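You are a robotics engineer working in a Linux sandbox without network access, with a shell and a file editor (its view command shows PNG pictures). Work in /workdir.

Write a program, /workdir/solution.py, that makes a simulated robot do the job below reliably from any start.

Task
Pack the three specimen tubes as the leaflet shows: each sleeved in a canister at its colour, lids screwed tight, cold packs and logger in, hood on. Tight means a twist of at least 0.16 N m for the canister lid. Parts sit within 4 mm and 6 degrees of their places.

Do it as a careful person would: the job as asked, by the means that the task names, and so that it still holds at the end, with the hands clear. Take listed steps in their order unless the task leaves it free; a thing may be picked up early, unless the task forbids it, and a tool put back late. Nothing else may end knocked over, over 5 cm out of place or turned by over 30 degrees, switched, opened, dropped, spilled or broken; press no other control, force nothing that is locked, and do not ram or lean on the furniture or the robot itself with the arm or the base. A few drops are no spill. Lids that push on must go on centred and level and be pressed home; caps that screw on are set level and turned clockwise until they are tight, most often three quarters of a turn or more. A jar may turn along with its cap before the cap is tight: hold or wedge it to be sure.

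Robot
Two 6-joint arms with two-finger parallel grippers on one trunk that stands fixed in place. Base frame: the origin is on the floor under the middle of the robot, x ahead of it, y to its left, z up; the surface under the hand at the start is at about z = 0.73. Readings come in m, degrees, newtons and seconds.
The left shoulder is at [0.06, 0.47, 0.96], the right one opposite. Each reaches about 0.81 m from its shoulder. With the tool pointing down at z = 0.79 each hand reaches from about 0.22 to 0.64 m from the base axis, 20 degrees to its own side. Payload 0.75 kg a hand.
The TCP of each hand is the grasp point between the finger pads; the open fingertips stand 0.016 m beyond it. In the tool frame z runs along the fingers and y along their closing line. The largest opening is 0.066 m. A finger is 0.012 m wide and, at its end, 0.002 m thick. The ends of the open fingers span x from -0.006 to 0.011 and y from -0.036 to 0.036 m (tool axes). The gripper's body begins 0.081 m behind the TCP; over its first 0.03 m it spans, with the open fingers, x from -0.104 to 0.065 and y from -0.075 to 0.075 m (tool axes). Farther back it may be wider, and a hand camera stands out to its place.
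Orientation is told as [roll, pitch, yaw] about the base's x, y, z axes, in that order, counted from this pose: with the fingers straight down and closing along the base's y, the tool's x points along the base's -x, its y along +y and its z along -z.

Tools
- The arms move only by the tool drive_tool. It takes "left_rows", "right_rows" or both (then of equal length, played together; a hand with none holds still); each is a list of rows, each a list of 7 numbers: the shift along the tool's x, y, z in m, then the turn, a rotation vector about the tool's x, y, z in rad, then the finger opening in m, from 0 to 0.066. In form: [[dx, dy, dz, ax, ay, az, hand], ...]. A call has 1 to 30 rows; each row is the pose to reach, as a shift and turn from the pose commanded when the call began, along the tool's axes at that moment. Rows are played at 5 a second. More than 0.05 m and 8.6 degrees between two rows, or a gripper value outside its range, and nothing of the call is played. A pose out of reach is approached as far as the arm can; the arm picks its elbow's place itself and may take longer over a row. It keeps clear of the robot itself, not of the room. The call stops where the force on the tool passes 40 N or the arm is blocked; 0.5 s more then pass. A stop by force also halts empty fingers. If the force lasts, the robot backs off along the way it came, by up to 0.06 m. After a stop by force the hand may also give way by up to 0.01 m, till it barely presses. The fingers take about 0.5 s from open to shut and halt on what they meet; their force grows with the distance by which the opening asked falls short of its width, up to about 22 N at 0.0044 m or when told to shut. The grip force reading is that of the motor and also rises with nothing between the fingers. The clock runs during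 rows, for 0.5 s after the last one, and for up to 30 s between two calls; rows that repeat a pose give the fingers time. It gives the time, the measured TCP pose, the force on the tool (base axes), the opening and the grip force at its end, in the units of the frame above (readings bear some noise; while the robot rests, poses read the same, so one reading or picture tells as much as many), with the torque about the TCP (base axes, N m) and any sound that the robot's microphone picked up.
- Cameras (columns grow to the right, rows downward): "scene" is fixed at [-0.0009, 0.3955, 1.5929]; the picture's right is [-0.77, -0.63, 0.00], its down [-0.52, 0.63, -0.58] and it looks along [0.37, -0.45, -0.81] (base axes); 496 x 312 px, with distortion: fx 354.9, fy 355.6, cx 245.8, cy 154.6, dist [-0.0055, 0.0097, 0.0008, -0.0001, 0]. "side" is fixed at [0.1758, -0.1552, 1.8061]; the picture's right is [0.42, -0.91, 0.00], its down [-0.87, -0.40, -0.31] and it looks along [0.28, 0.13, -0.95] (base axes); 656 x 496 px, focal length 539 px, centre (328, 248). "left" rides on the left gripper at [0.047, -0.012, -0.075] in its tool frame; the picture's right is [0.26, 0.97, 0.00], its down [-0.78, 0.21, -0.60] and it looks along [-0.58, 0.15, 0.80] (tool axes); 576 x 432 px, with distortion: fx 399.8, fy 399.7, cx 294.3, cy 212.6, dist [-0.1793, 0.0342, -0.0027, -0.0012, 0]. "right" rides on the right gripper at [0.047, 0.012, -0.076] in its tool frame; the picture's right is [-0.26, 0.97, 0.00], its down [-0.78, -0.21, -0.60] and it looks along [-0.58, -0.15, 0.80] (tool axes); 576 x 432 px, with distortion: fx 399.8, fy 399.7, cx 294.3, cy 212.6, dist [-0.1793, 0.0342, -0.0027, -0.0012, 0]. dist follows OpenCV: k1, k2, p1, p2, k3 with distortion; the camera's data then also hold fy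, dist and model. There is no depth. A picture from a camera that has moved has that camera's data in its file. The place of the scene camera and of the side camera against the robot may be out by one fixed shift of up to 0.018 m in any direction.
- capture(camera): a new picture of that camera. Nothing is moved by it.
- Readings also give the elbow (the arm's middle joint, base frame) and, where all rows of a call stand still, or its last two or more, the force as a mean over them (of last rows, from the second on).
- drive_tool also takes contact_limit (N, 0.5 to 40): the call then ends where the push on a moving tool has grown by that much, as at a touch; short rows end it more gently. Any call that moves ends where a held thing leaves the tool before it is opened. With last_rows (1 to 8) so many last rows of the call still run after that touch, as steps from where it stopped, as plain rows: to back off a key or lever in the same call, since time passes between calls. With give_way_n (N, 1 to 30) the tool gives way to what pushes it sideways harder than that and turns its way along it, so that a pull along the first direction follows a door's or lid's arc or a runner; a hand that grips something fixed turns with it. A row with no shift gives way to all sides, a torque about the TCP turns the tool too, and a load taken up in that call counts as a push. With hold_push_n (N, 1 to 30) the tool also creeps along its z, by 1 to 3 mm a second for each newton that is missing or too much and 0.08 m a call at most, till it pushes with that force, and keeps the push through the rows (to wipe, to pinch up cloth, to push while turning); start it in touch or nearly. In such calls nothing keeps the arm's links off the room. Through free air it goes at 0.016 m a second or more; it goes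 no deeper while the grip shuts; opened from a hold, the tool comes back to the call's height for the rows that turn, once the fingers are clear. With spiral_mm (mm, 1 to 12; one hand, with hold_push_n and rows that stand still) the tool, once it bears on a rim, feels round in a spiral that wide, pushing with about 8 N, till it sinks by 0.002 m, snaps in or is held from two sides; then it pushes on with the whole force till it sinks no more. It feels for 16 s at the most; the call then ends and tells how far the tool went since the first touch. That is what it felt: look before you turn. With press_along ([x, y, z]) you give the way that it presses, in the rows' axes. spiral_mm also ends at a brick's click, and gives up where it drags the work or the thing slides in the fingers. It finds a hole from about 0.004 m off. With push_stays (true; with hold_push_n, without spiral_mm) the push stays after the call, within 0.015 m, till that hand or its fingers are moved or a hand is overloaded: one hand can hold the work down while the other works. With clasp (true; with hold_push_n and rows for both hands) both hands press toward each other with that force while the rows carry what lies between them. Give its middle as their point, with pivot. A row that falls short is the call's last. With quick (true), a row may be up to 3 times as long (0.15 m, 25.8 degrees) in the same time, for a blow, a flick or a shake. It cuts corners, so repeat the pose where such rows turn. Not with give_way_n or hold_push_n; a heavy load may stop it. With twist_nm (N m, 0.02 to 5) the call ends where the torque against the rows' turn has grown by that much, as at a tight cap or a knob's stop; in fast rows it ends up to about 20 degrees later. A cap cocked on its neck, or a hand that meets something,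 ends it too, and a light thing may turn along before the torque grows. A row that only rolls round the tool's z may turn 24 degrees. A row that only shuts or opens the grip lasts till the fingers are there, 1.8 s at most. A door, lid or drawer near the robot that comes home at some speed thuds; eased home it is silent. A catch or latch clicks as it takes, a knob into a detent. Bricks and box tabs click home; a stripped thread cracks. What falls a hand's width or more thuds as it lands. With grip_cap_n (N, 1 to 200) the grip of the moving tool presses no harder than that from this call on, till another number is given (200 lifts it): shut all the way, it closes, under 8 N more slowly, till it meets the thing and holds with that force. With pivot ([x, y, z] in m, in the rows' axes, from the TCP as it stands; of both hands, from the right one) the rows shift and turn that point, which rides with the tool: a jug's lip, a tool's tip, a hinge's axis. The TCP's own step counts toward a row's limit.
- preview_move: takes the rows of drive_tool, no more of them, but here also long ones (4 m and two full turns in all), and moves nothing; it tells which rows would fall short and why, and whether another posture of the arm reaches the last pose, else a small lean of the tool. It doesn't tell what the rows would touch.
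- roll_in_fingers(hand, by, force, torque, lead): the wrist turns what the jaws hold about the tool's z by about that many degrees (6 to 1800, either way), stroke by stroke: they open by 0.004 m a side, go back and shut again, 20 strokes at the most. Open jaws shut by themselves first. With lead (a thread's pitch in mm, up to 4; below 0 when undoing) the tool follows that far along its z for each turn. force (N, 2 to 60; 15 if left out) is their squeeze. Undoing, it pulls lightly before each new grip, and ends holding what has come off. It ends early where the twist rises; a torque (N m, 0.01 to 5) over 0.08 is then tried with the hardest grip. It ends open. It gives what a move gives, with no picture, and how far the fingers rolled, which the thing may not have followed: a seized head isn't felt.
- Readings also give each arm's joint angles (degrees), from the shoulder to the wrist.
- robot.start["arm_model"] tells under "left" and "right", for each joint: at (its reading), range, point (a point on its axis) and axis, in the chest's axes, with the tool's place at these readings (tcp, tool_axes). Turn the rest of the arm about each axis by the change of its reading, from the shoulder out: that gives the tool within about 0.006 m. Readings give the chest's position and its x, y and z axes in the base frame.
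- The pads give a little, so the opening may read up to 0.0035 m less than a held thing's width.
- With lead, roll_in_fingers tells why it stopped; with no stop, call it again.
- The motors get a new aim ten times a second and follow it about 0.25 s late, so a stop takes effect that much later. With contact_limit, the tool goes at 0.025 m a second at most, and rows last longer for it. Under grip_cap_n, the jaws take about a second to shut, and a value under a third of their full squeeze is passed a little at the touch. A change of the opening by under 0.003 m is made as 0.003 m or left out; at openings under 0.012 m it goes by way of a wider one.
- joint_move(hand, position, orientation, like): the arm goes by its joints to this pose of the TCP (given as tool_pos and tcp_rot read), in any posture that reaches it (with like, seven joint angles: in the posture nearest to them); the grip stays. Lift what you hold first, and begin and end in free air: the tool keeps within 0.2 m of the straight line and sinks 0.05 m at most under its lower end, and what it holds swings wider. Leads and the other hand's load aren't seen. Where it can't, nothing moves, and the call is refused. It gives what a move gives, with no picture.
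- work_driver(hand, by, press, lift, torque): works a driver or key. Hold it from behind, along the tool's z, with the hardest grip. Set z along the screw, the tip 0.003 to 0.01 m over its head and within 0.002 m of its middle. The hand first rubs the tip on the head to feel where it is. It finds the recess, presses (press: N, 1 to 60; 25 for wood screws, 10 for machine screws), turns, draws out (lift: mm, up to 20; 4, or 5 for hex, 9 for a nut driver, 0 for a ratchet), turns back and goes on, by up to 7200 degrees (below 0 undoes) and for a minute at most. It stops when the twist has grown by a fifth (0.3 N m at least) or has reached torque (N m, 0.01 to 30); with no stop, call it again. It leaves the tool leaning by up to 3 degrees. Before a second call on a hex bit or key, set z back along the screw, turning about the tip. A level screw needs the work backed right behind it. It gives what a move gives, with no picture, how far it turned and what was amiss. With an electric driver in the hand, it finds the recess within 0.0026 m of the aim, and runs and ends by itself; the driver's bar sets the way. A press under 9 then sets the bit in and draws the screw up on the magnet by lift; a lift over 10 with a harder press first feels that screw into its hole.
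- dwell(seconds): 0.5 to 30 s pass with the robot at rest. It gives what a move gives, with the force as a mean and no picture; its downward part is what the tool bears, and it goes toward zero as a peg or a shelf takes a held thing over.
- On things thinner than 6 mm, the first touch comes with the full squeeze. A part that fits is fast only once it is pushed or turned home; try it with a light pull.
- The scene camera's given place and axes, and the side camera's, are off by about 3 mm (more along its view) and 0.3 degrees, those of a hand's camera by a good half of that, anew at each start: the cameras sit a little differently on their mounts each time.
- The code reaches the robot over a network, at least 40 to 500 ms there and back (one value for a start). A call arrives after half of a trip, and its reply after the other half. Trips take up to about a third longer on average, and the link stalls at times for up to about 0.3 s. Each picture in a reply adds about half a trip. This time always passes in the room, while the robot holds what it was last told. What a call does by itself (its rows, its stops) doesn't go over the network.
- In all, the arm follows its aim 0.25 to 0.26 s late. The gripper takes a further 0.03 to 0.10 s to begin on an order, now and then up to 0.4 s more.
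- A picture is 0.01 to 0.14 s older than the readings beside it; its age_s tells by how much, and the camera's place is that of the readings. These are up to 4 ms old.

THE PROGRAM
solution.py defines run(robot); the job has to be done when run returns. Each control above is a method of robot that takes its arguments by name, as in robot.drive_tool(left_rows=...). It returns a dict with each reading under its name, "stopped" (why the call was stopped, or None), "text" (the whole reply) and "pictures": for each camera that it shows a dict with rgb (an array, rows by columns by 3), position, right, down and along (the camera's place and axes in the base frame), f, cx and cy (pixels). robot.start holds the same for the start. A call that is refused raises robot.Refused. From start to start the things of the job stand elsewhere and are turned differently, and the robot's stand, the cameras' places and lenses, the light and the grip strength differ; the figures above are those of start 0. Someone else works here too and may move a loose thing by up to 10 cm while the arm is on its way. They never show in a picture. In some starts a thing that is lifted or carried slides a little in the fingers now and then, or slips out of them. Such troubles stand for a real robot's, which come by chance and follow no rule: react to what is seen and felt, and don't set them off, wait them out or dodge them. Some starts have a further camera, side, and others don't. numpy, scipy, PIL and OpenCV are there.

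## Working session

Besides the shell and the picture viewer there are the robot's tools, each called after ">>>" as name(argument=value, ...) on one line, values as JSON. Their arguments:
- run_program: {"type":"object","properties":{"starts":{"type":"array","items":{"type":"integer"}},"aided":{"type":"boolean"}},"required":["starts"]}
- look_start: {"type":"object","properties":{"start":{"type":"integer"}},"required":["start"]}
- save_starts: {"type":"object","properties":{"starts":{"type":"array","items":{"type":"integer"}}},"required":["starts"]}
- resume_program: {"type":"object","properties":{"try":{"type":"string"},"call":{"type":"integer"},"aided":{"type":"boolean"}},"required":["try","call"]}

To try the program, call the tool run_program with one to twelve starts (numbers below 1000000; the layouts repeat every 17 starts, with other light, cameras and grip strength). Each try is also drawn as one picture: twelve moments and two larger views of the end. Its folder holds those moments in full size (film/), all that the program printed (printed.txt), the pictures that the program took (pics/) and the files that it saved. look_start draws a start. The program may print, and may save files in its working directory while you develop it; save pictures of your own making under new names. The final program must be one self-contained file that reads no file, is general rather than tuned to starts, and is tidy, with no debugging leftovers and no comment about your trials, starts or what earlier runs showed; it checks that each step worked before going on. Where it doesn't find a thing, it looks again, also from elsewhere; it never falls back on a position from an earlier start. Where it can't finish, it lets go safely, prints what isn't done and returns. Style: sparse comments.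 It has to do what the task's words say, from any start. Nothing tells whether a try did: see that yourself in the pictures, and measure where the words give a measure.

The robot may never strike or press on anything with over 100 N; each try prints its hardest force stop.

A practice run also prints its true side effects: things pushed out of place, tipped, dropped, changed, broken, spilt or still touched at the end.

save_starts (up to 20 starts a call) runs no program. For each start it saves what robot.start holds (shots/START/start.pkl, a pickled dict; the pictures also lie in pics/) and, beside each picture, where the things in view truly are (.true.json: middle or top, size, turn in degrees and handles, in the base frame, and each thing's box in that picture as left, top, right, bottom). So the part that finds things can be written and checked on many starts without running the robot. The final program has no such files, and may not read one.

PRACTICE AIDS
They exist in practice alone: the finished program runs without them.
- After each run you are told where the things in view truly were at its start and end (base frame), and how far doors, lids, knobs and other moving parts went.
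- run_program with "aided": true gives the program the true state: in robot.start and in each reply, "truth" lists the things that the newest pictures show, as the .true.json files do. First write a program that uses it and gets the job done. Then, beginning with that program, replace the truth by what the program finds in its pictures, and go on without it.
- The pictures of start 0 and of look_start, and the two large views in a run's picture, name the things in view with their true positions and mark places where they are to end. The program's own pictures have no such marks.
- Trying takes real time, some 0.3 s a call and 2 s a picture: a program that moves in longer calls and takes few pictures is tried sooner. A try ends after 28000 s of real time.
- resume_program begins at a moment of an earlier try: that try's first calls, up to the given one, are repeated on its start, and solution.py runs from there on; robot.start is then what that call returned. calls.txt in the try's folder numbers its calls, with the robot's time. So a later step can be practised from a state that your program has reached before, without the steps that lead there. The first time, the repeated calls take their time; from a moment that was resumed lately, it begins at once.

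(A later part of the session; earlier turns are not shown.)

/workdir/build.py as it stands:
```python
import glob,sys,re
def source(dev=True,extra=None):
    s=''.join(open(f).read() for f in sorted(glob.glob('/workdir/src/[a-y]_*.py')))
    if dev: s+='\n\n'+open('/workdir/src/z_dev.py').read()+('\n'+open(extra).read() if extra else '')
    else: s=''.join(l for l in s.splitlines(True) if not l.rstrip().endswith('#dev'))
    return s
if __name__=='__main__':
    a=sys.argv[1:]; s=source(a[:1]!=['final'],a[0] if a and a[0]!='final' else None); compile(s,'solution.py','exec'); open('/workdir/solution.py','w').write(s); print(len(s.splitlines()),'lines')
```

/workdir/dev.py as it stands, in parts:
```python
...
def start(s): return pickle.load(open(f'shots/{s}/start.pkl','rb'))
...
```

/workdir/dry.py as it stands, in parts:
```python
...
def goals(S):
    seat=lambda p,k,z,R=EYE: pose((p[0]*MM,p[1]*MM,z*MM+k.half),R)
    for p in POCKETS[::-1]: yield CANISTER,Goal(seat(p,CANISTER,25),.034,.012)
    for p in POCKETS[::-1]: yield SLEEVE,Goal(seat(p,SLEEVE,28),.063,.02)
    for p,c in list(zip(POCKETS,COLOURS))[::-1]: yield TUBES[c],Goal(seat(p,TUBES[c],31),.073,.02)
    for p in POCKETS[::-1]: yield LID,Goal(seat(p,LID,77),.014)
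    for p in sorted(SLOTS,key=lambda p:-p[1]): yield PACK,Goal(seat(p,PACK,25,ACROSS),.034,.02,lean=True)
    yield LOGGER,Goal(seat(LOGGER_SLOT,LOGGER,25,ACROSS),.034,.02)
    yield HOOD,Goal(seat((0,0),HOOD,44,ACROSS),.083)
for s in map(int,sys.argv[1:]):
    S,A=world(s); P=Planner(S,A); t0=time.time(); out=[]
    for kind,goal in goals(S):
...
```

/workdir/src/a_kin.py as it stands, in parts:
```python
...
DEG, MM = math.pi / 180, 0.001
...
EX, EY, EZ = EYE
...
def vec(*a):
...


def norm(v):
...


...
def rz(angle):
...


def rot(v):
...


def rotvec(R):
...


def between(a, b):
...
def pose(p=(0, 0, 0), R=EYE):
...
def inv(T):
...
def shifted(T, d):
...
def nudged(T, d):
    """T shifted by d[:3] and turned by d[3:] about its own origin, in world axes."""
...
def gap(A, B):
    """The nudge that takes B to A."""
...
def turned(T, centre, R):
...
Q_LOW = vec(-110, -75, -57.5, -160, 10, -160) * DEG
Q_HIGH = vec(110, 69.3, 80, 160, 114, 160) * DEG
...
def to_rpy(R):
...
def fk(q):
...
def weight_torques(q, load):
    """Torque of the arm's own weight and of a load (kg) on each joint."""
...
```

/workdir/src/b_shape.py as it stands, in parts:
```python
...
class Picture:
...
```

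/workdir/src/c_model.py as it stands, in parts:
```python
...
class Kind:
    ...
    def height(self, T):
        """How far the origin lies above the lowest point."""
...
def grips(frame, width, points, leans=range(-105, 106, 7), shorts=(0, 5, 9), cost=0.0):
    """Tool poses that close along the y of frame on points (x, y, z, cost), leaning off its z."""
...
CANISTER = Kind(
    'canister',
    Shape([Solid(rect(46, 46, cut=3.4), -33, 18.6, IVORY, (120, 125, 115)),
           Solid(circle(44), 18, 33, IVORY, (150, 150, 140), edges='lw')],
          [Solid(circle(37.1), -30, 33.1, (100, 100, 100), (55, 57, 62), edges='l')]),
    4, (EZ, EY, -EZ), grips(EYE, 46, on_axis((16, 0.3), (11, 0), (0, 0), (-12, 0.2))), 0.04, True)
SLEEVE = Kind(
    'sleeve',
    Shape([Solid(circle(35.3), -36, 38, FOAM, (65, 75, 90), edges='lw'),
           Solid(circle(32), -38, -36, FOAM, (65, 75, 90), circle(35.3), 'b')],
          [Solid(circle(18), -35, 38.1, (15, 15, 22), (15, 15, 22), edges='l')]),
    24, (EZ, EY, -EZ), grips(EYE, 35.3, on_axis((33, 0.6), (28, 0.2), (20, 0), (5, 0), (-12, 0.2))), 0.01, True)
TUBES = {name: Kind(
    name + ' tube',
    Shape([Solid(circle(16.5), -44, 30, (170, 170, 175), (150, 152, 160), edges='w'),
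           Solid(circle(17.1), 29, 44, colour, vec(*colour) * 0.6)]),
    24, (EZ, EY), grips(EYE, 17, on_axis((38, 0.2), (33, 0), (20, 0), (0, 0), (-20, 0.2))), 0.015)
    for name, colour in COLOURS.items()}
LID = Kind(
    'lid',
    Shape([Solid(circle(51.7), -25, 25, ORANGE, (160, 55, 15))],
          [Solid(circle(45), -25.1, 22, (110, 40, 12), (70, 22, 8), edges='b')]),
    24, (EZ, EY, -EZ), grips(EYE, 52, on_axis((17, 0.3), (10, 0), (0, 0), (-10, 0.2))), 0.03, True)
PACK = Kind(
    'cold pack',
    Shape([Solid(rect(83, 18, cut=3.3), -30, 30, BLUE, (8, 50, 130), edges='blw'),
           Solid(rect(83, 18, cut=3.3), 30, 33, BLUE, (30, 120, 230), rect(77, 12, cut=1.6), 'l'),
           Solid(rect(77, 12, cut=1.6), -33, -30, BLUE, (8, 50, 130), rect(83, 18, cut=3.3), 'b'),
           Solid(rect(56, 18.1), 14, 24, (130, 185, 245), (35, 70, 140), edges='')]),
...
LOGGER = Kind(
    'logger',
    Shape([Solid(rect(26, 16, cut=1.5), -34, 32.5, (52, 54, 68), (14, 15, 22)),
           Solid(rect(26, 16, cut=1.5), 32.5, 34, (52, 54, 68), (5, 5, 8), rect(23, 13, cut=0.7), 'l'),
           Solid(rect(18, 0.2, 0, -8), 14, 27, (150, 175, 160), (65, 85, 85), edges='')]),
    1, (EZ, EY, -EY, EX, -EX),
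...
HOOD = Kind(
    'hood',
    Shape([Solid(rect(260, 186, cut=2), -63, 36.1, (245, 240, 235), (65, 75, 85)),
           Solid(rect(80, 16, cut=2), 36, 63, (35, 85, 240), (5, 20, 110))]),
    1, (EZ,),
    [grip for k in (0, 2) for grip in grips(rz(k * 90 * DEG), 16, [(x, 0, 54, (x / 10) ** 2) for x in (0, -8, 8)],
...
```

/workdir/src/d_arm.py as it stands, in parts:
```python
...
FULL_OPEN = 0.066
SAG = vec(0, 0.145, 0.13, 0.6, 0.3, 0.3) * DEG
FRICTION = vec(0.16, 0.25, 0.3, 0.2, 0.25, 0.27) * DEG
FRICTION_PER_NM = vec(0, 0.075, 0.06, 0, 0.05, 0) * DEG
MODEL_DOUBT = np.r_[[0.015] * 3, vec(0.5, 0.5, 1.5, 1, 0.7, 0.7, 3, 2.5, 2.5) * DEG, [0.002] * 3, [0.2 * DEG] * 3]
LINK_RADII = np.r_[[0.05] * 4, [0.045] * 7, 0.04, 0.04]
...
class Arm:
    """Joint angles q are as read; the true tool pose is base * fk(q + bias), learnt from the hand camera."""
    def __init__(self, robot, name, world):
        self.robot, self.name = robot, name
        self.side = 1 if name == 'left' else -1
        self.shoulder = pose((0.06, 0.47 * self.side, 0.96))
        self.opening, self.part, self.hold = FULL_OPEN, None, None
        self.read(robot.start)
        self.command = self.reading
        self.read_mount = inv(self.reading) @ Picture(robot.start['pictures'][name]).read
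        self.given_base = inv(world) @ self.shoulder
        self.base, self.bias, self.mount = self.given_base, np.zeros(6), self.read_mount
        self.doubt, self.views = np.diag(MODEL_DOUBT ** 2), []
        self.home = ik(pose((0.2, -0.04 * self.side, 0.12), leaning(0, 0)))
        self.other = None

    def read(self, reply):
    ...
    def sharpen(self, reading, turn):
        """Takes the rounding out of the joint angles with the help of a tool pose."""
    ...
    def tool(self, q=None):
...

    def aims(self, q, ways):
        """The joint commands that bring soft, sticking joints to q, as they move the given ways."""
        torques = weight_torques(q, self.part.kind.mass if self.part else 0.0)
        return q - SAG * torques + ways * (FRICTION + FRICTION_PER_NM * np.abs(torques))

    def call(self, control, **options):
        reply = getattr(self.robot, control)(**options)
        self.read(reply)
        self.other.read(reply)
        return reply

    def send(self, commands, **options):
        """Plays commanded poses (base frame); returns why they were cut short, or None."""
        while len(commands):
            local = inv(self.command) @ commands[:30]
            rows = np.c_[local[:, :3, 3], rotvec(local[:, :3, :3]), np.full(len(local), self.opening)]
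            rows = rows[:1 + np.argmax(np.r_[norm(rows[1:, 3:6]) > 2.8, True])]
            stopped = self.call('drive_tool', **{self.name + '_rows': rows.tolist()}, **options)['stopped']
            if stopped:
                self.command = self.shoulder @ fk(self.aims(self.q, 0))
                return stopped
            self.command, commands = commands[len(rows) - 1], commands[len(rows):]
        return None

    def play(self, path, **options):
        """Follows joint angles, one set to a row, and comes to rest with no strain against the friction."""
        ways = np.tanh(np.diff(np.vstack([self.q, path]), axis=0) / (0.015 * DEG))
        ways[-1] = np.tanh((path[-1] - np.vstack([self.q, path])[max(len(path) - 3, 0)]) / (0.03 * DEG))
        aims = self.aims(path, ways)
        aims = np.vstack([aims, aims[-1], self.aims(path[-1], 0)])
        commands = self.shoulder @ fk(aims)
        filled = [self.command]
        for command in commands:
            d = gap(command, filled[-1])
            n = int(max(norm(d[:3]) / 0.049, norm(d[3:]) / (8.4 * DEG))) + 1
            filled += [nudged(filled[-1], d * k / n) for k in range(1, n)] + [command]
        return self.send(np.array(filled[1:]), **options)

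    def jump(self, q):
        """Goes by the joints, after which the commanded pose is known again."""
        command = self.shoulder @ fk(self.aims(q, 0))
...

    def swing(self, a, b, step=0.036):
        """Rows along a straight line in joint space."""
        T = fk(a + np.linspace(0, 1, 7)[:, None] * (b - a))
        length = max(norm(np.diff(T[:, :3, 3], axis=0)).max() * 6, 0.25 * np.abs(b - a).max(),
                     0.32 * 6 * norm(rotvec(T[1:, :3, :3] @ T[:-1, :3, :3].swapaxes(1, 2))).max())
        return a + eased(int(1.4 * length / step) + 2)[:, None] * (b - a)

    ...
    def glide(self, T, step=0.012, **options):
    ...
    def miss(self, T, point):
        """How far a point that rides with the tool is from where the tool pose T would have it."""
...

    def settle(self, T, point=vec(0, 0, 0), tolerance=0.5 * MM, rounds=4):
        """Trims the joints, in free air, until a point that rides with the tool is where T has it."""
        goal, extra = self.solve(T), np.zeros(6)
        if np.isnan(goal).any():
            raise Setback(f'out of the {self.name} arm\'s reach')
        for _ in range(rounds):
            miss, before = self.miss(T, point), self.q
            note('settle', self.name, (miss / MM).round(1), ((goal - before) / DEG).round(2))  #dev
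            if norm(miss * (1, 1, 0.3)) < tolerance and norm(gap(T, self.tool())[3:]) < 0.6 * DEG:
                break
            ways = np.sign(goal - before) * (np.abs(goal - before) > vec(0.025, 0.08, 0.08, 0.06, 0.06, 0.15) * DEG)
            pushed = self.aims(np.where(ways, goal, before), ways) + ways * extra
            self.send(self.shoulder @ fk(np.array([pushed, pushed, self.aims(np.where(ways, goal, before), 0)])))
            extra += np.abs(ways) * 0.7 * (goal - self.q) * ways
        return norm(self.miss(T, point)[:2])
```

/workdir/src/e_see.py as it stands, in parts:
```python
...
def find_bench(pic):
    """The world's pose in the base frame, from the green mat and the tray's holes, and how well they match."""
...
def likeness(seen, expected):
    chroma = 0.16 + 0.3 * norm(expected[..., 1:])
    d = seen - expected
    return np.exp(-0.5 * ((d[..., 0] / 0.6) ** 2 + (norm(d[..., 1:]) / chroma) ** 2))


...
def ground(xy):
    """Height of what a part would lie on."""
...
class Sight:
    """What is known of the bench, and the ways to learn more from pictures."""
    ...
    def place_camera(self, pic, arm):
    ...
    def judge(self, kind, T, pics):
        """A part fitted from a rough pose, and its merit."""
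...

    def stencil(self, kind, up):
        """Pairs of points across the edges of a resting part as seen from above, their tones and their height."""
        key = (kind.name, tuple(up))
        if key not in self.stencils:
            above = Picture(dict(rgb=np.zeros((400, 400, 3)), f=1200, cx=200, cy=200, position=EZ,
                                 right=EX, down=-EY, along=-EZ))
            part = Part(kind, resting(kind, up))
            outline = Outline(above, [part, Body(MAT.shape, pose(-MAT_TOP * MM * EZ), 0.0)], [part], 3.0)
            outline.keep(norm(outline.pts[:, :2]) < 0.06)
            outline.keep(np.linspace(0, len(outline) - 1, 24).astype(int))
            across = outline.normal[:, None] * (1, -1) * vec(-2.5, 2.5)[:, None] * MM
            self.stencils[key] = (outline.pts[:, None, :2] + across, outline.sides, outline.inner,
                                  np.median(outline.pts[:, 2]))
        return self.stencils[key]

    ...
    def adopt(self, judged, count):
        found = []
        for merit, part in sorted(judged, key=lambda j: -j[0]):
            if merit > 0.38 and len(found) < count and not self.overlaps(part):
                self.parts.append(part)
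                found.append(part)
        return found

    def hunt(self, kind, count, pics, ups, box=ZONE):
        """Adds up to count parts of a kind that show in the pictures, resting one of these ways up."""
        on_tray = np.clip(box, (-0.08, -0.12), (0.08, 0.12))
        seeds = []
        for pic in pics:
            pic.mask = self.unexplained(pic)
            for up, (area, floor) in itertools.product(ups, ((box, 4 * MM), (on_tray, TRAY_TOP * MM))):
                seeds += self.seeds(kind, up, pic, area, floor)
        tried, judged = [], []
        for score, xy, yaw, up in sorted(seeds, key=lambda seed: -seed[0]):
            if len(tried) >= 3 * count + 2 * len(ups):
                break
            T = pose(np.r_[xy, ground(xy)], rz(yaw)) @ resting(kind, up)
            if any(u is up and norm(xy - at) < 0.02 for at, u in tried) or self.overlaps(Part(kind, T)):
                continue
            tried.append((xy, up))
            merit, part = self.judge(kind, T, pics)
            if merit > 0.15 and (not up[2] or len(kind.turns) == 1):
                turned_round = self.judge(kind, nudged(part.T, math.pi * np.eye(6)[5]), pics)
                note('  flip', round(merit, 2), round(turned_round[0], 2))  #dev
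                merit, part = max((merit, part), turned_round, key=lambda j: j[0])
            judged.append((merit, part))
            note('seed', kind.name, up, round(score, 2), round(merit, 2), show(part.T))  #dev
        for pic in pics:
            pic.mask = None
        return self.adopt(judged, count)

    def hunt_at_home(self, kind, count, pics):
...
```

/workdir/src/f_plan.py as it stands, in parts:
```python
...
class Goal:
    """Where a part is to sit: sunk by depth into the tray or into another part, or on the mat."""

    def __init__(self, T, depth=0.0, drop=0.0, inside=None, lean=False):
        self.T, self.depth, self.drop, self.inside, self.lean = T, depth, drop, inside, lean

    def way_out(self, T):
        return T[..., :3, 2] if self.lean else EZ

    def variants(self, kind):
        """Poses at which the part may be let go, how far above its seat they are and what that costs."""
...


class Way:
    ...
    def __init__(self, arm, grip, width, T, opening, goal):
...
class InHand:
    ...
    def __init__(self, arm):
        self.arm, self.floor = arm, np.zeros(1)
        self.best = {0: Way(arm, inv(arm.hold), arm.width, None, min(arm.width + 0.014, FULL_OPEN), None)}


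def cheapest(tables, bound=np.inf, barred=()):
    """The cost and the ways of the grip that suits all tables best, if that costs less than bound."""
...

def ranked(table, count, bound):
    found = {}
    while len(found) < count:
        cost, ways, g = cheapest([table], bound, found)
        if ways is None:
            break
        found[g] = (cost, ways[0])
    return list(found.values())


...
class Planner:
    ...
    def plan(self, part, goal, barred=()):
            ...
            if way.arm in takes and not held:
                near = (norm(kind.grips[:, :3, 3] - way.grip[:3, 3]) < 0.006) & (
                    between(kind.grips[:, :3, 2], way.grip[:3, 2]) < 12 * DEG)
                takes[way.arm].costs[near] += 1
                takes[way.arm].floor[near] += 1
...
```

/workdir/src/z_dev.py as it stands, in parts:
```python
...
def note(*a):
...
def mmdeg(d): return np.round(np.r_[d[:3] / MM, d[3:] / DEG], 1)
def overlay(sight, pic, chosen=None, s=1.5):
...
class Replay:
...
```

```bash
cd /workdir && python - <<'E'
s=open('src/d_arm.py').read()
s=s.replace("""SAG = vec(0, 0.145, 0.13, 0.6, 0.3, 0.3) * DEG
FRICTION = vec(0.16, 0.25, 0.3, 0.2, 0.25, 0.27) * DEG
FRICTION_PER_NM = vec(0, 0.075, 0.06, 0, 0.05, 0) * DEG
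""","""SAG_PER_NM = vec(0, 0.155, 0.157, 0.55, 0.3, 0.3) * DEG
FRICTION = vec(0.15, 0.2, 0.4, 0.16, 0.17, 0.18) * DEG
FRICTION_PER_NM = vec(0, 0.08, 0, 0, 0, 0) * DEG
""")
s=s.replace("""        self.command = self.reading
""","""        self.command, self.adrift = self.reading, True
        self.sag, self.friction = np.zeros(6), FRICTION
""")
a=s.index("    def aims(self")
s=s[:a]+'''    def aims(self, q, ways):
        """The joint commands that bring soft, sticking joints to q, as they move the given ways."""
        torques = weight_torques(q, self.part.kind.mass if self.part else 0.0)
        return q - SAG_PER_NM * torques - self.sag + ways * (self.friction + FRICTION_PER_NM * np.abs(torques))

    def call(self, control, **options):
        reply = getattr(self.robot, control)(**options)
        self.read(reply)
        self.other.read(reply)
        return reply

    def lose_track(self):
        self.command, self.adrift = self.shoulder @ fk(self.aims(self.q, 0)), True

    def regain_track(self):
        """In free air, makes the commanded pose known again; rows are counted from it."""
        if self.adrift:
            q = np.clip(self.q, Q_LOW, Q_HIGH - vec(0, 1, 0, 0, 0, 0) * DEG)
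            command = self.shoulder @ fk(self.aims(q, 0))
            like = np.insert(q / DEG * vec(-self.side, 1, 1, -self.side, 1, -self.side) + (0, 0, 90, 0, 0, 0), 2, 0)
            self.call('joint_move', hand=self.name, position=command[:3, 3].tolist(),
                      orientation=to_rpy(command[:3, :3]).tolist(), like=like.tolist())
            self.command, self.adrift = command, False

    def send(self, commands, **options):
        """Plays commanded poses (base frame); returns why they were cut short, or None."""
        while len(commands):
            local = inv(self.command) @ commands[:30]
            rows = np.c_[local[:, :3, 3], rotvec(local[:, :3, :3]), np.full(len(local), self.opening)]
            rows = rows[:1 + np.argmax(np.r_[norm(rows[1:, 3:6]) > 2.8, True])]
            stopped = self.call('drive_tool', **{self.name + '_rows': rows.tolist()}, **options)['stopped']
            if stopped:
                self.lose_track()
                return stopped
            self.command, commands = commands[len(rows) - 1], commands[len(rows):]
        return None

    def play(self, path, free=False, **options):
        """Follows joint angles, one set to a row; in free air it learns how the joints fall short."""
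        full = np.vstack([self.q, path])
        ways = np.tanh(np.diff(full, axis=0) / (0.015 * DEG))
        ways[-1] = np.tanh((path[-1] - full[max(len(path) - 3, 0)]) / (0.03 * DEG))
        aims = self.aims(path, ways)
        filled = [self.command]
        for command in self.shoulder @ fk(np.vstack([aims, aims[-1], self.aims(path[-1], 0)])):
            d = gap(command, filled[-1])
            n = int(max(norm(d[:3]) / 0.049, norm(d[3:]) / (8.4 * DEG))) + 1
            filled += [nudged(filled[-1], d * k / n) for k in range(1, n)] + [command]
        stopped = self.send(np.array(filled[1:]), **options)
        if free and not stopped and not self.adrift:
            error = np.clip(self.q - path[-1], -0.4 * DEG, 0.4 * DEG) * (np.abs(path[-1] - full[0]) > 0.5 * DEG)
            note('servo', self.name, (self.q - path[-1]) / DEG, ways[-1].round(), mmdeg(gap(self.tool(), self.tool(path[-1]))))  #dev
            self.sag, self.friction = self.sag + 0.1 * error, self.friction - 0.08 * error * ways[-1]
        return stopped

    def set_fingers(self, opening, squeeze=200):
        self.opening = float(np.clip(opening, 0, FULL_OPEN))
        return self.send(np.array([self.command] * (2 if opening else 5)), grip_cap_n=squeeze)

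'''+s[s.index("    def swing("):s.index("    def settle(")]+'''    def settle(self, T, point=vec(0, 0, 0), tolerance=1.0 * MM):
        """Goes to T in free air, and again while a point that rides with the tool is not where T has it."""
        for _ in range(3):
            stopped = self.glide(T, 0.008, free=True)
            note('settle', self.name, (self.miss(T, point) / MM).round(1))  #dev
            if stopped or norm(self.miss(T, point) * (1, 1, 0.4)) < tolerance:
                break
        return stopped
'''
open('src/d_arm.py','w').write(s)
E
cat > t.py <<'E'
# offline survey on logged pictures:  t.py run starts...
import build,dev,sys; exec(build.source()); exec(open('tlib.py').read())
for s in map(int,sys.argv[2:]):
    S,A,P,o,truth=load(f'runs/{sys.argv[1]}_start{s}'); out=[]; t0=time.time()
    for h,kinds in(('left',[(LID,3),(CANISTER,3),(SLEEVE,3)]+[(k,1) for k in TUBES.values()]),('right',[(PACK,4),(LOGGER,1),(HOOD,1)])):
        pics=P[h][4:]
        for kind,n in kinds:
            t=time.time(); f=S.hunt_at_home(kind,n,pics)
            if len(f)<n: f+=S.hunt(kind,n-len(f),pics,kind.ups[:1])
            if len(f)<n and len(kind.ups)>1: f+=S.hunt(kind,n-len(f),pics,kind.ups[1:])
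            out.append('%s%s %.0fs %s'%(kind.name[:3],'' if len(f)==n else ' MISSING',time.time()-t,' '.join(err(p,truth,o) for p in f)))
    print(s,'%.0fs'%(time.time()-t0),'; '.join(out))
    cv2.imwrite(f'v/s{s}.png',np.vstack([np.hstack([overlay(S,p,s=.9) for p in P[h][4:]]) for h in P]))
E
cat > tlib.py <<'E'
def load(folder,upto=10**9):
    r=Replay(folder); W,_=find_bench(Picture(r.start['pictures']['scene'])); S=Sight(); A={h:Arm(r,h,W) for h in('left','right')}; A['left'].other=A['right']; A['right'].other=A['left']; P={'left':[],'right':[]}
    for i,(n,k,rep) in enumerate(r.log[:upto]):
        if isinstance(rep,str): continue
        if n!='capture': [a.read(rep) for a in A.values()]
        elif k['camera'] in A:
            a=A[k['camera']]; pic=Picture(r.reply(i)['pictures'][a.name]); a.sharpen(pic.read@inv(a.read_mount),.01); S.place_camera(pic,a); P[a.name].append(pic)
    s=int(folder.split('start')[1])%17; truth=r.start.get('truth') or dev.truth(s)
    return S,A,P,dev.off(s)+[.455,-.07,.73],truth
def err(p,truth,o):
    T=[t for t in truth if p.kind.name.split()[0] in t['name'].split() and (p.kind is LID)==('lid' in t['name'])]
    if not T: return '?'
    t=min(T,key=lambda t:norm(t['centre']-o-p.at)); d=norm(t['centre']-o-p.at)/MM
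    if d>25 and p.kind is LID: return '(m%.2f)'%p.merit
    dy=(math.atan2(p.T[1,0],p.T[0,0])/DEG-t['yaw']+45)%90-45; dt=between(p.T[:3,2],EZ)/DEG-t['tilt']
    return '%.1f'%d+('y%.0f'%dy if abs(dy)>1.5 and not p.kind.round else '')+('t%.0f'%dt if abs(dt)>1.5 else '')+'(m%.2f)'%p.merit
E
sed -i 's/                self.parts.append(part)\n//' src/e_see.py && python - <<'E'
s=open('/workdir/src/e_see.py').read()
s=s.replace("""                self.parts.append(part)
                found.append(part)
""","""                self.parts.append(part)
                found.append(part)
                part.merit = merit  #dev
""")
open('/workdir/src/e_see.py','w').write(s)
E
export OMP_NUM_THREADS=1; (python t.py 004 1 3 5 6 > a.txt &  python t.py 004 7 8 11 14 15 > b.txt; wait); cat a.txt b.txt
```

```text
1 7s lid 0s (m0.65) (m0.51) 3.9(m0.49); can MISSING 2s 0.4(m0.58) 0.1(m0.49); sle 0s 0.6(m0.56) 0.2(m0.53) 0.3(m0.53); red 0s 0.4(m0.57); yel MISSING 1s ; gre 0s 0.5(m0.59); col 2s 0.1(m0.66) 0.2(m0.64) 0.1(m0.59) 0.5(m0.44); log 0s 0.5(m0.54); hoo 0s 0.6(m0.52)
3 6s lid 0s (m0.69) 0.6(m0.64) (m0.39); can 1s 0.1(m0.70) 0.1(m0.64) 11.3y-2t-13(m0.45); sle 1s 0.2(m0.75) 0.1(m0.70) 2.2(m0.56); red 0s 0.1(m0.74); yel 0s 0.3(m0.40); gre 0s 0.1(m0.72); col MISSING 2s 0.1(m0.66) 0.0(m0.65) 0.2(m0.60); log 0s 0.4(m0.48); hoo 1s 0.8(m0.58)
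5 5s lid 0s 1.4(m0.65) (m0.64) (m0.54); can 1s 1.9(m0.66) 0.4(m0.53) 0.9(m0.52); sle 0s 0.3(m0.69) 0.3(m0.66) 0.5(m0.62); red 0s 0.5(m0.66); yel 0s 0.5(m0.62); gre 0s 0.4(m0.65); col MISSING 3s 0.2(m0.64) 0.4(m0.54); log 0s 0.3(m0.55); hoo 1s 0.7(m0.57)
6 4s lid 0s (m0.72) 3.8(m0.64) (m0.42); can 1s 0.6(m0.69) 0.4(m0.63) 0.1(m0.54); sle 0s 0.4(m0.63) 1.1(m0.62) 0.3(m0.50); red 0s 0.3(m0.66); yel 0s 0.5(m0.38); gre 0s 0.6(m0.68); col MISSING 2s 0.2(m0.67) 0.2(m0.64) 0.2(m0.57); log 0s 0.1(m0.56); hoo MISSING 0s 
7 4s lid 0s (m0.75) 0.7(m0.65) (m0.64); can 1s 0.4(m0.58) 0.3(m0.54) 0.2(m0.45); sle 0s 0.3(m0.65) 0.5(m0.60) 0.3(m0.48); red 0s 0.1(m0.64); yel MISSING 1s ; gre 0s 0.3(m0.54); col 1s 0.1(m0.69) 0.3(m0.55) 0.1(m0.60) 0.1(m0.59); log 0s 0.1(m0.53); hoo 1s 1.1(m0.61)
8 7s lid 0s 1.2(m0.60) (m0.56) (m0.56); can 1s 1.4(m0.66) 0.8(m0.58) 0.2(m0.56); sle 2s 0.3(m0.72) 0.0(m0.65) 2.5(m0.49); red 0s 0.4(m0.69); yel MISSING 1s ; gre 0s 0.5(m0.64); col 2s 0.1(m0.69) 0.2(m0.58) 0.3(m0.64) 0.6(m0.60); log 0s 0.1(m0.59); hoo 1s 0.8(m0.61)
11 5s lid 0s (m0.61) 0.4(m0.55) (m0.50); can 1s 0.3(m0.53) 0.2(m0.43) 0.2(m0.39); sle 0s 0.7(m0.51) 0.3(m0.51) 0.5(m0.50); red 0s 0.3(m0.55); yel 0s 0.3(m0.48); gre 0s 0.5(m0.57); col MISSING 3s 0.1(m0.69) 0.1(m0.59) 0.1(m0.55); log 0s 0.1(m0.39); hoo MISSING 0s 
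14 6s lid 0s 1.3(m0.61) (m0.60) (m0.53); can 1s 0.1(m0.67) 0.2(m0.59) 0.2(m0.56); sle 0s 0.2(m0.69) 0.3(m0.66) 0.2(m0.65); red 0s 0.2(m0.64); yel MISSING 1s ; gre 0s 0.3(m0.63); col MISSING 2s 0.0(m0.64) 0.2(m0.53) 0.2(m0.57); log 0s 0.5(m0.63); hoo 0s 0.9(m0.56)
15 6s lid 0s 0.2t-2(m0.68) (m0.60) (m0.56); can 1s 0.5(m0.67) 0.2(m0.52) 0.2(m0.51); sle MISSING 1s 0.3(m0.65) 0.2(m0.58); red 0s 0.2(m0.64); yel 0s 0.4(m0.55); gre 0s 0.5(m0.61); col MISSING 2s 0.3(m0.68) 0.3(m0.52) 2.9(m0.40); log 0s 0.1(m0.53); hoo 0s 0.8(m0.55)
```

View /workdir/v/s3.png

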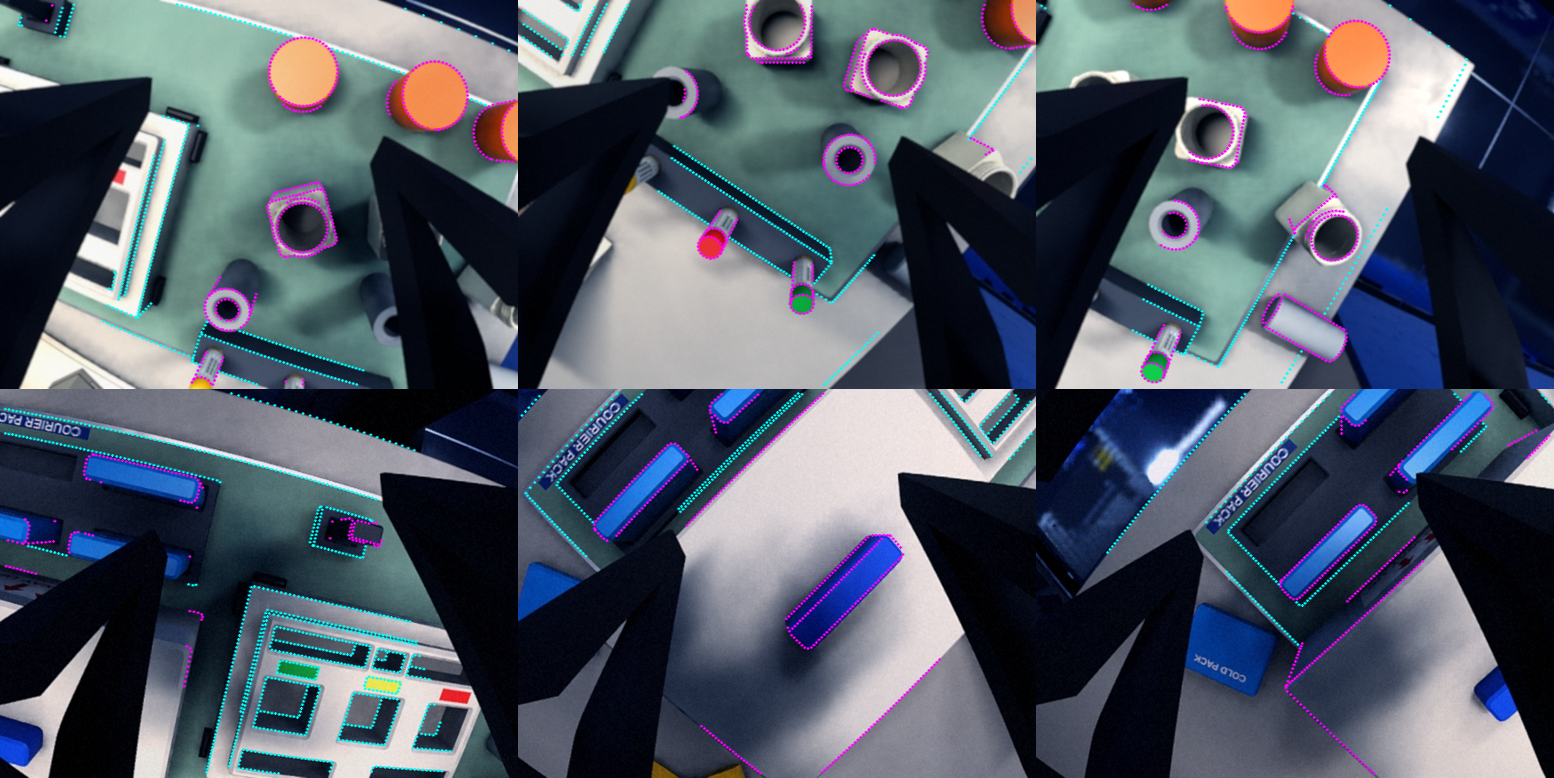

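View /workdir/v/s11.png

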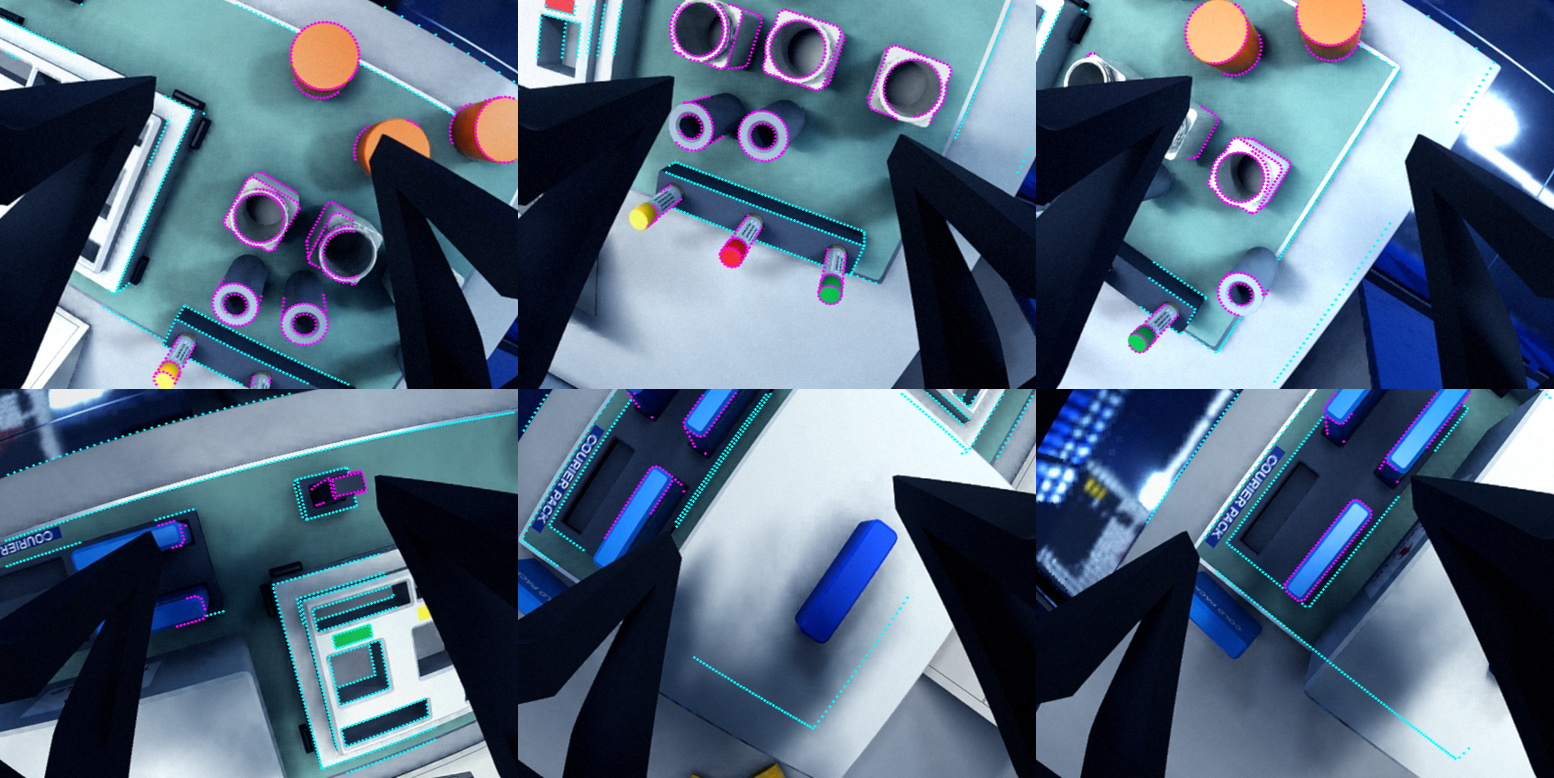

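```bash
cd /workdir && python - <<'E'
s=open('src/e_see.py').read()
s=s.replace("""    return np.exp(-0.5 * ((d[..., 0] / 0.6) ** 2 + (norm(d[..., 1:]) / chroma) ** 2))
""","""    light = d[..., 0] / np.where(d[..., 0] < 0, 0.8, 0.6)
    return np.exp(-0.5 * (light ** 2 + (norm(d[..., 1:]) / chroma) ** 2))
""")
s=s.replace("""            merit, part = self.judge(kind, T, pics)
            if merit > 0.15 and (not up[2] or len(kind.turns) == 1):
""","""            merit, part = self.judge_tilted(kind, T, pics)
            if merit > 0.15 and kind is not HOOD and (not up[2] or len(kind.turns) == 1):
""")
s=s.replace("""    def stencil(self""","""    def judge_tilted(self, kind, T, pics):
        \"\"\"As judge, but a part at the mat's edge may also lean outward.\"\"\"
        found = [self.judge(kind, T, pics)]
        top = T[:3, 3] + kind.height(T) * EZ
        for outward in (EX, -EX, EY, -EY):
            if kind is not HOOD and ground(top - 0.05 * outward) > ground(top + 0.01 * outward) == 0:
                leant = turned(shifted(T, (0.004 - ground(top)) * EZ), top, rot(np.cross(EZ, outward) * 13 * DEG))
                found += [self.judge(kind, leant @ pose(R=rz(yaw * DEG)), pics)
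                          for yaw in ((0, 30, 60) if kind is CANISTER and T[2, 2] > 0.5 else (0,))]
        return max(found, key=lambda j: j[0])

    def stencil(self""")
open('src/e_see.py','w').write(s)
E
export OMP_NUM_THREADS=1; V=1 python t.py 004 11 6 | grep -i 'seed hood\|^[0-9]';  python t.py 004 1 3 15 | cut -c1-200
```

```text
11 5s lid 0s (m0.61) 0.4(m0.55) (m0.50); can 1s 0.3(m0.54) 0.2(m0.43) 0.2(m0.40); sle 0s 0.3(m0.52) 0.5(m0.51) 0.7(m0.51); red 0s 0.3(m0.56); yel 0s 0.3(m0.49); gre 0s 0.5(m0.57); col MISSING 3s 0.1(m0.71) 0.1(m0.62) 0.1(m0.58); log 0s 0.1(m0.40); hoo MISSING 0s 
seed hood [0. 0. 1.] 0.28 0.55 (40.4 -294.1 71.0 | yaw 89.9 tilt 0.4)
6 5s lid 0s (m0.72) 3.8(m0.65) (m0.42); can 1s 0.6(m0.70) 0.4(m0.64) 0.1(m0.56); sle 0s 0.4(m0.65) 1.1(m0.64) 0.3(m0.52); red 0s 0.3(m0.68); yel 0s 0.5(m0.39); gre 0s 0.6(m0.69); col MISSING 2s 0.2(m0.70) 0.2(m0.66) 0.2(m0.60); log 0s 0.1(m0.57); hoo 0s 1.0(m0.55)
1 7s lid 0s (m0.65) 1.9(m0.53) (m0.51); can MISSING 2s 0.4(m0.59) 0.1(m0.50); sle 0s 0.6(m0.58) 0.2(m0.55) 0.3(m0.55); red 0s 0.4(m0.58); yel MISSING 1s ; gre 0s 0.5(m0.61); col 3s 0.1(m0.69) 0.2(m0.6
3 6s lid 0s (m0.69) 0.6(m0.65) (m0.39); can 1s 0.1(m0.70) 0.1(m0.66) 3.6(m0.58); sle 2s 0.2(m0.76) 0.1(m0.71) 2.2(m0.56); red 0s 0.1(m0.75); yel 0s 0.3(m0.41); gre 0s 0.1(m0.73); col MISSING 3s 0.1(m0
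15 6s lid 0s 0.2t-2(m0.68) (m0.61) (m0.56); can 1s 0.5(m0.68) 0.2(m0.54) 0.2(m0.52); sle MISSING 1s 0.3(m0.67) 0.2(m0.61); red 0s 0.2(m0.65); yel 0s 0.4(m0.57); gre 0s 0.5(m0.63); col MISSING 2s 0.3(m
```

```bash
cd /workdir && python - <<'E'
s=open('src/f_plan.py').read()
s=s.replace("""    def __init__(self, T, depth=0.0, drop=0.0, inside=None, lean=False):
        self.T, self.depth, self.drop, self.inside, self.lean = T, depth, drop, inside, lean
""","""    def __init__(self, T, depth=0.0, drop=0.0, inside=None, lean=False, snug=None):
        self.T, self.depth, self.drop, self.inside, self.lean = T, depth, drop, inside, lean
        self.snug = depth if snug is None else snug
""")
s=s.replace('''    """Where a part is to sit: sunk by depth into the tray or into another part, or on the mat."""
''','''    """Where a part is to sit: on the mat, or sunk by depth into the tray or another part.

    It is guided over the last stretch, snug, and may be let go up to drop above its seat.
    """
''')
s=s.replace("""def ranked(table, count, bound):
    found = {}
    while len(found) < count:
        cost, ways, g = cheapest([table], bound, found)
        if ways is None:
            break
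        found[g] = (cost, ways[0])
    return list(found.values())
""","""def alike(grips, grip):
    return (norm(grips[:, :3, 3] - grip[:3, 3]) < 0.007) & (norm(grips[:, :3, 1:3] - grip[:3, 1:3]).max(1) < 0.15)


def ranked(table, count, bound):
    \"\"\"The cheapest ways that differ clearly from each other, with their costs.\"\"\"
    found, barred = [], []
    while len(found) < count:
        cost, ways, _ = cheapest([table], bound, barred)
        if ways is None:
            break
        found.append((cost, ways[0]))
        barred += list(np.flatnonzero(alike(table.grips, ways[0].grip)))
    return found
""")
s=s.replace("""        self.arm, self.floor = arm, np.zeros(1)
""","""        self.arm, self.floor, self.grips = arm, np.zeros(1), inv(arm.hold)[None]
""")
s=s.replace("""                near = (norm(kind.grips[:, :3, 3] - way.grip[:3, 3]) < 0.006) & (
                    between(kind.grips[:, :3, 2], way.grip[:3, 2]) < 12 * DEG)
""","""                near = alike(kind.grips, way.grip)
""")
open('src/f_plan.py','w').write(s)
s=open('dry.py').read().replace("Goal(seat(p,LID,77),.014)","Goal(seat(p,LID,77),.042)").replace("P=Planner(S,A);","P=Planner(S,A); P.unseen=[];")
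open('dry.py','w').write(s)
E
export OMP_NUM_THREADS=1; (python dry.py 3 15 > a.txt & python dry.py 11 8 > b.txt; wait); cat a.txt b.txt
```

```text
3 101s can [3.0]R42>R42+3; can [3.2]L0>L0(-160,115)R0>R0+3; can [2.9]L49>L49+3; sle [3.5]L7>L7(-160,115)R0>R0 15s; sle [3.4]L0>L0(-160,115)R0>R0 12s; sle [2.5]L48>L42; gre [6.5]L56~R85>R27+7 41s; yel [3.7]L49>L49+7 4s; red [1.9]L35>L35+11; lid [0.1]R14>R14; lid [1.6]R42>R42; lid [1.8]L42>L42; col [11.5]R14~L71>L56+13/3 11s; col [3.2]R0>R0+16 7s; col [4.0]R7>R7+16 5s; col [3.3]R7>R7+16; log [2.2]R0>R0+19; hoo [0.5]R11>R11
15 34s can [3.4]L0>L0(-160,25)R14>R14+3; can [4.8]L0>L0(-160,25)R35>R35+3; can [2.1]L27>L27+3; sle [3.7]L7>L7(-160,25)R14>R14 3s; sle [2.2]L35>L35; sle [1.2]L21>L21; gre [4.4]L56>L56+7 4s; yel [2.4]L42>L42+11; red [1.7]L27>L27+11; lid [3.3]R49>R49; lid [1.9]L35>L35; lid [0.9]L21>L21; col [9.8]R0~L63>L56+13/3 5s; col [5.1]R35>R35+19 11s; col FAIL; col [4.2]R7>R7+19 3s; log [3.1]R21>R21+19; hoo [2.9]R54>R54
11 47s can [3.7]L0>L0(-160,70)R7>R7+3; can [3.7]L0>L0(-160,70)R21>R21+3; can [3.3]L42>L42+3; sle [3.5]L7>L7(-160,70)R7>R7 5s; sle [3.2]L49>L49; sle [2.0]L35>L35; gre [6.5]L56~R85>R27+7 27s; yel [3.1]L49>L49+11; red [1.9]L35>L35+11; lid [0.8]R35>R35; lid [2.9]L49>L49; lid [1.9]L27>L27; col [14.0]R7~L63>L56+20/8; col [4.8]R21>R21+19 4s; col [6.9]R27>R27+19; col [3.0]R7>R7+19 4s; log [2.4]R7>R7+16; hoo [1.9]R42>R42
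8 70s can [3.4]L0>L0(-160,25)R14>R14+3; can [1.2]L21>L21+3; can [0.6]L0>L0+3; sle [2.0]L35>L35; sle [1.2]L21>L21; sle [2.7]L62>L27; gre [2.1]L35>L35+11; yel [1.5]L21>L21+11; red [1.1]L7>L7+4 3s; lid [1.9]L35>L35; lid [0.6]L14>L14; lid [0.1]L7>L7; col [7.4]R0~L76>L42 22s; col [6.2]R14~L70>L56 27s; col [5.7]R27>R27+12 6s; col [4.1]R7>R7+19 3s; log [2.4]L7>L7+16; hoo [2.4]R48>R48
```

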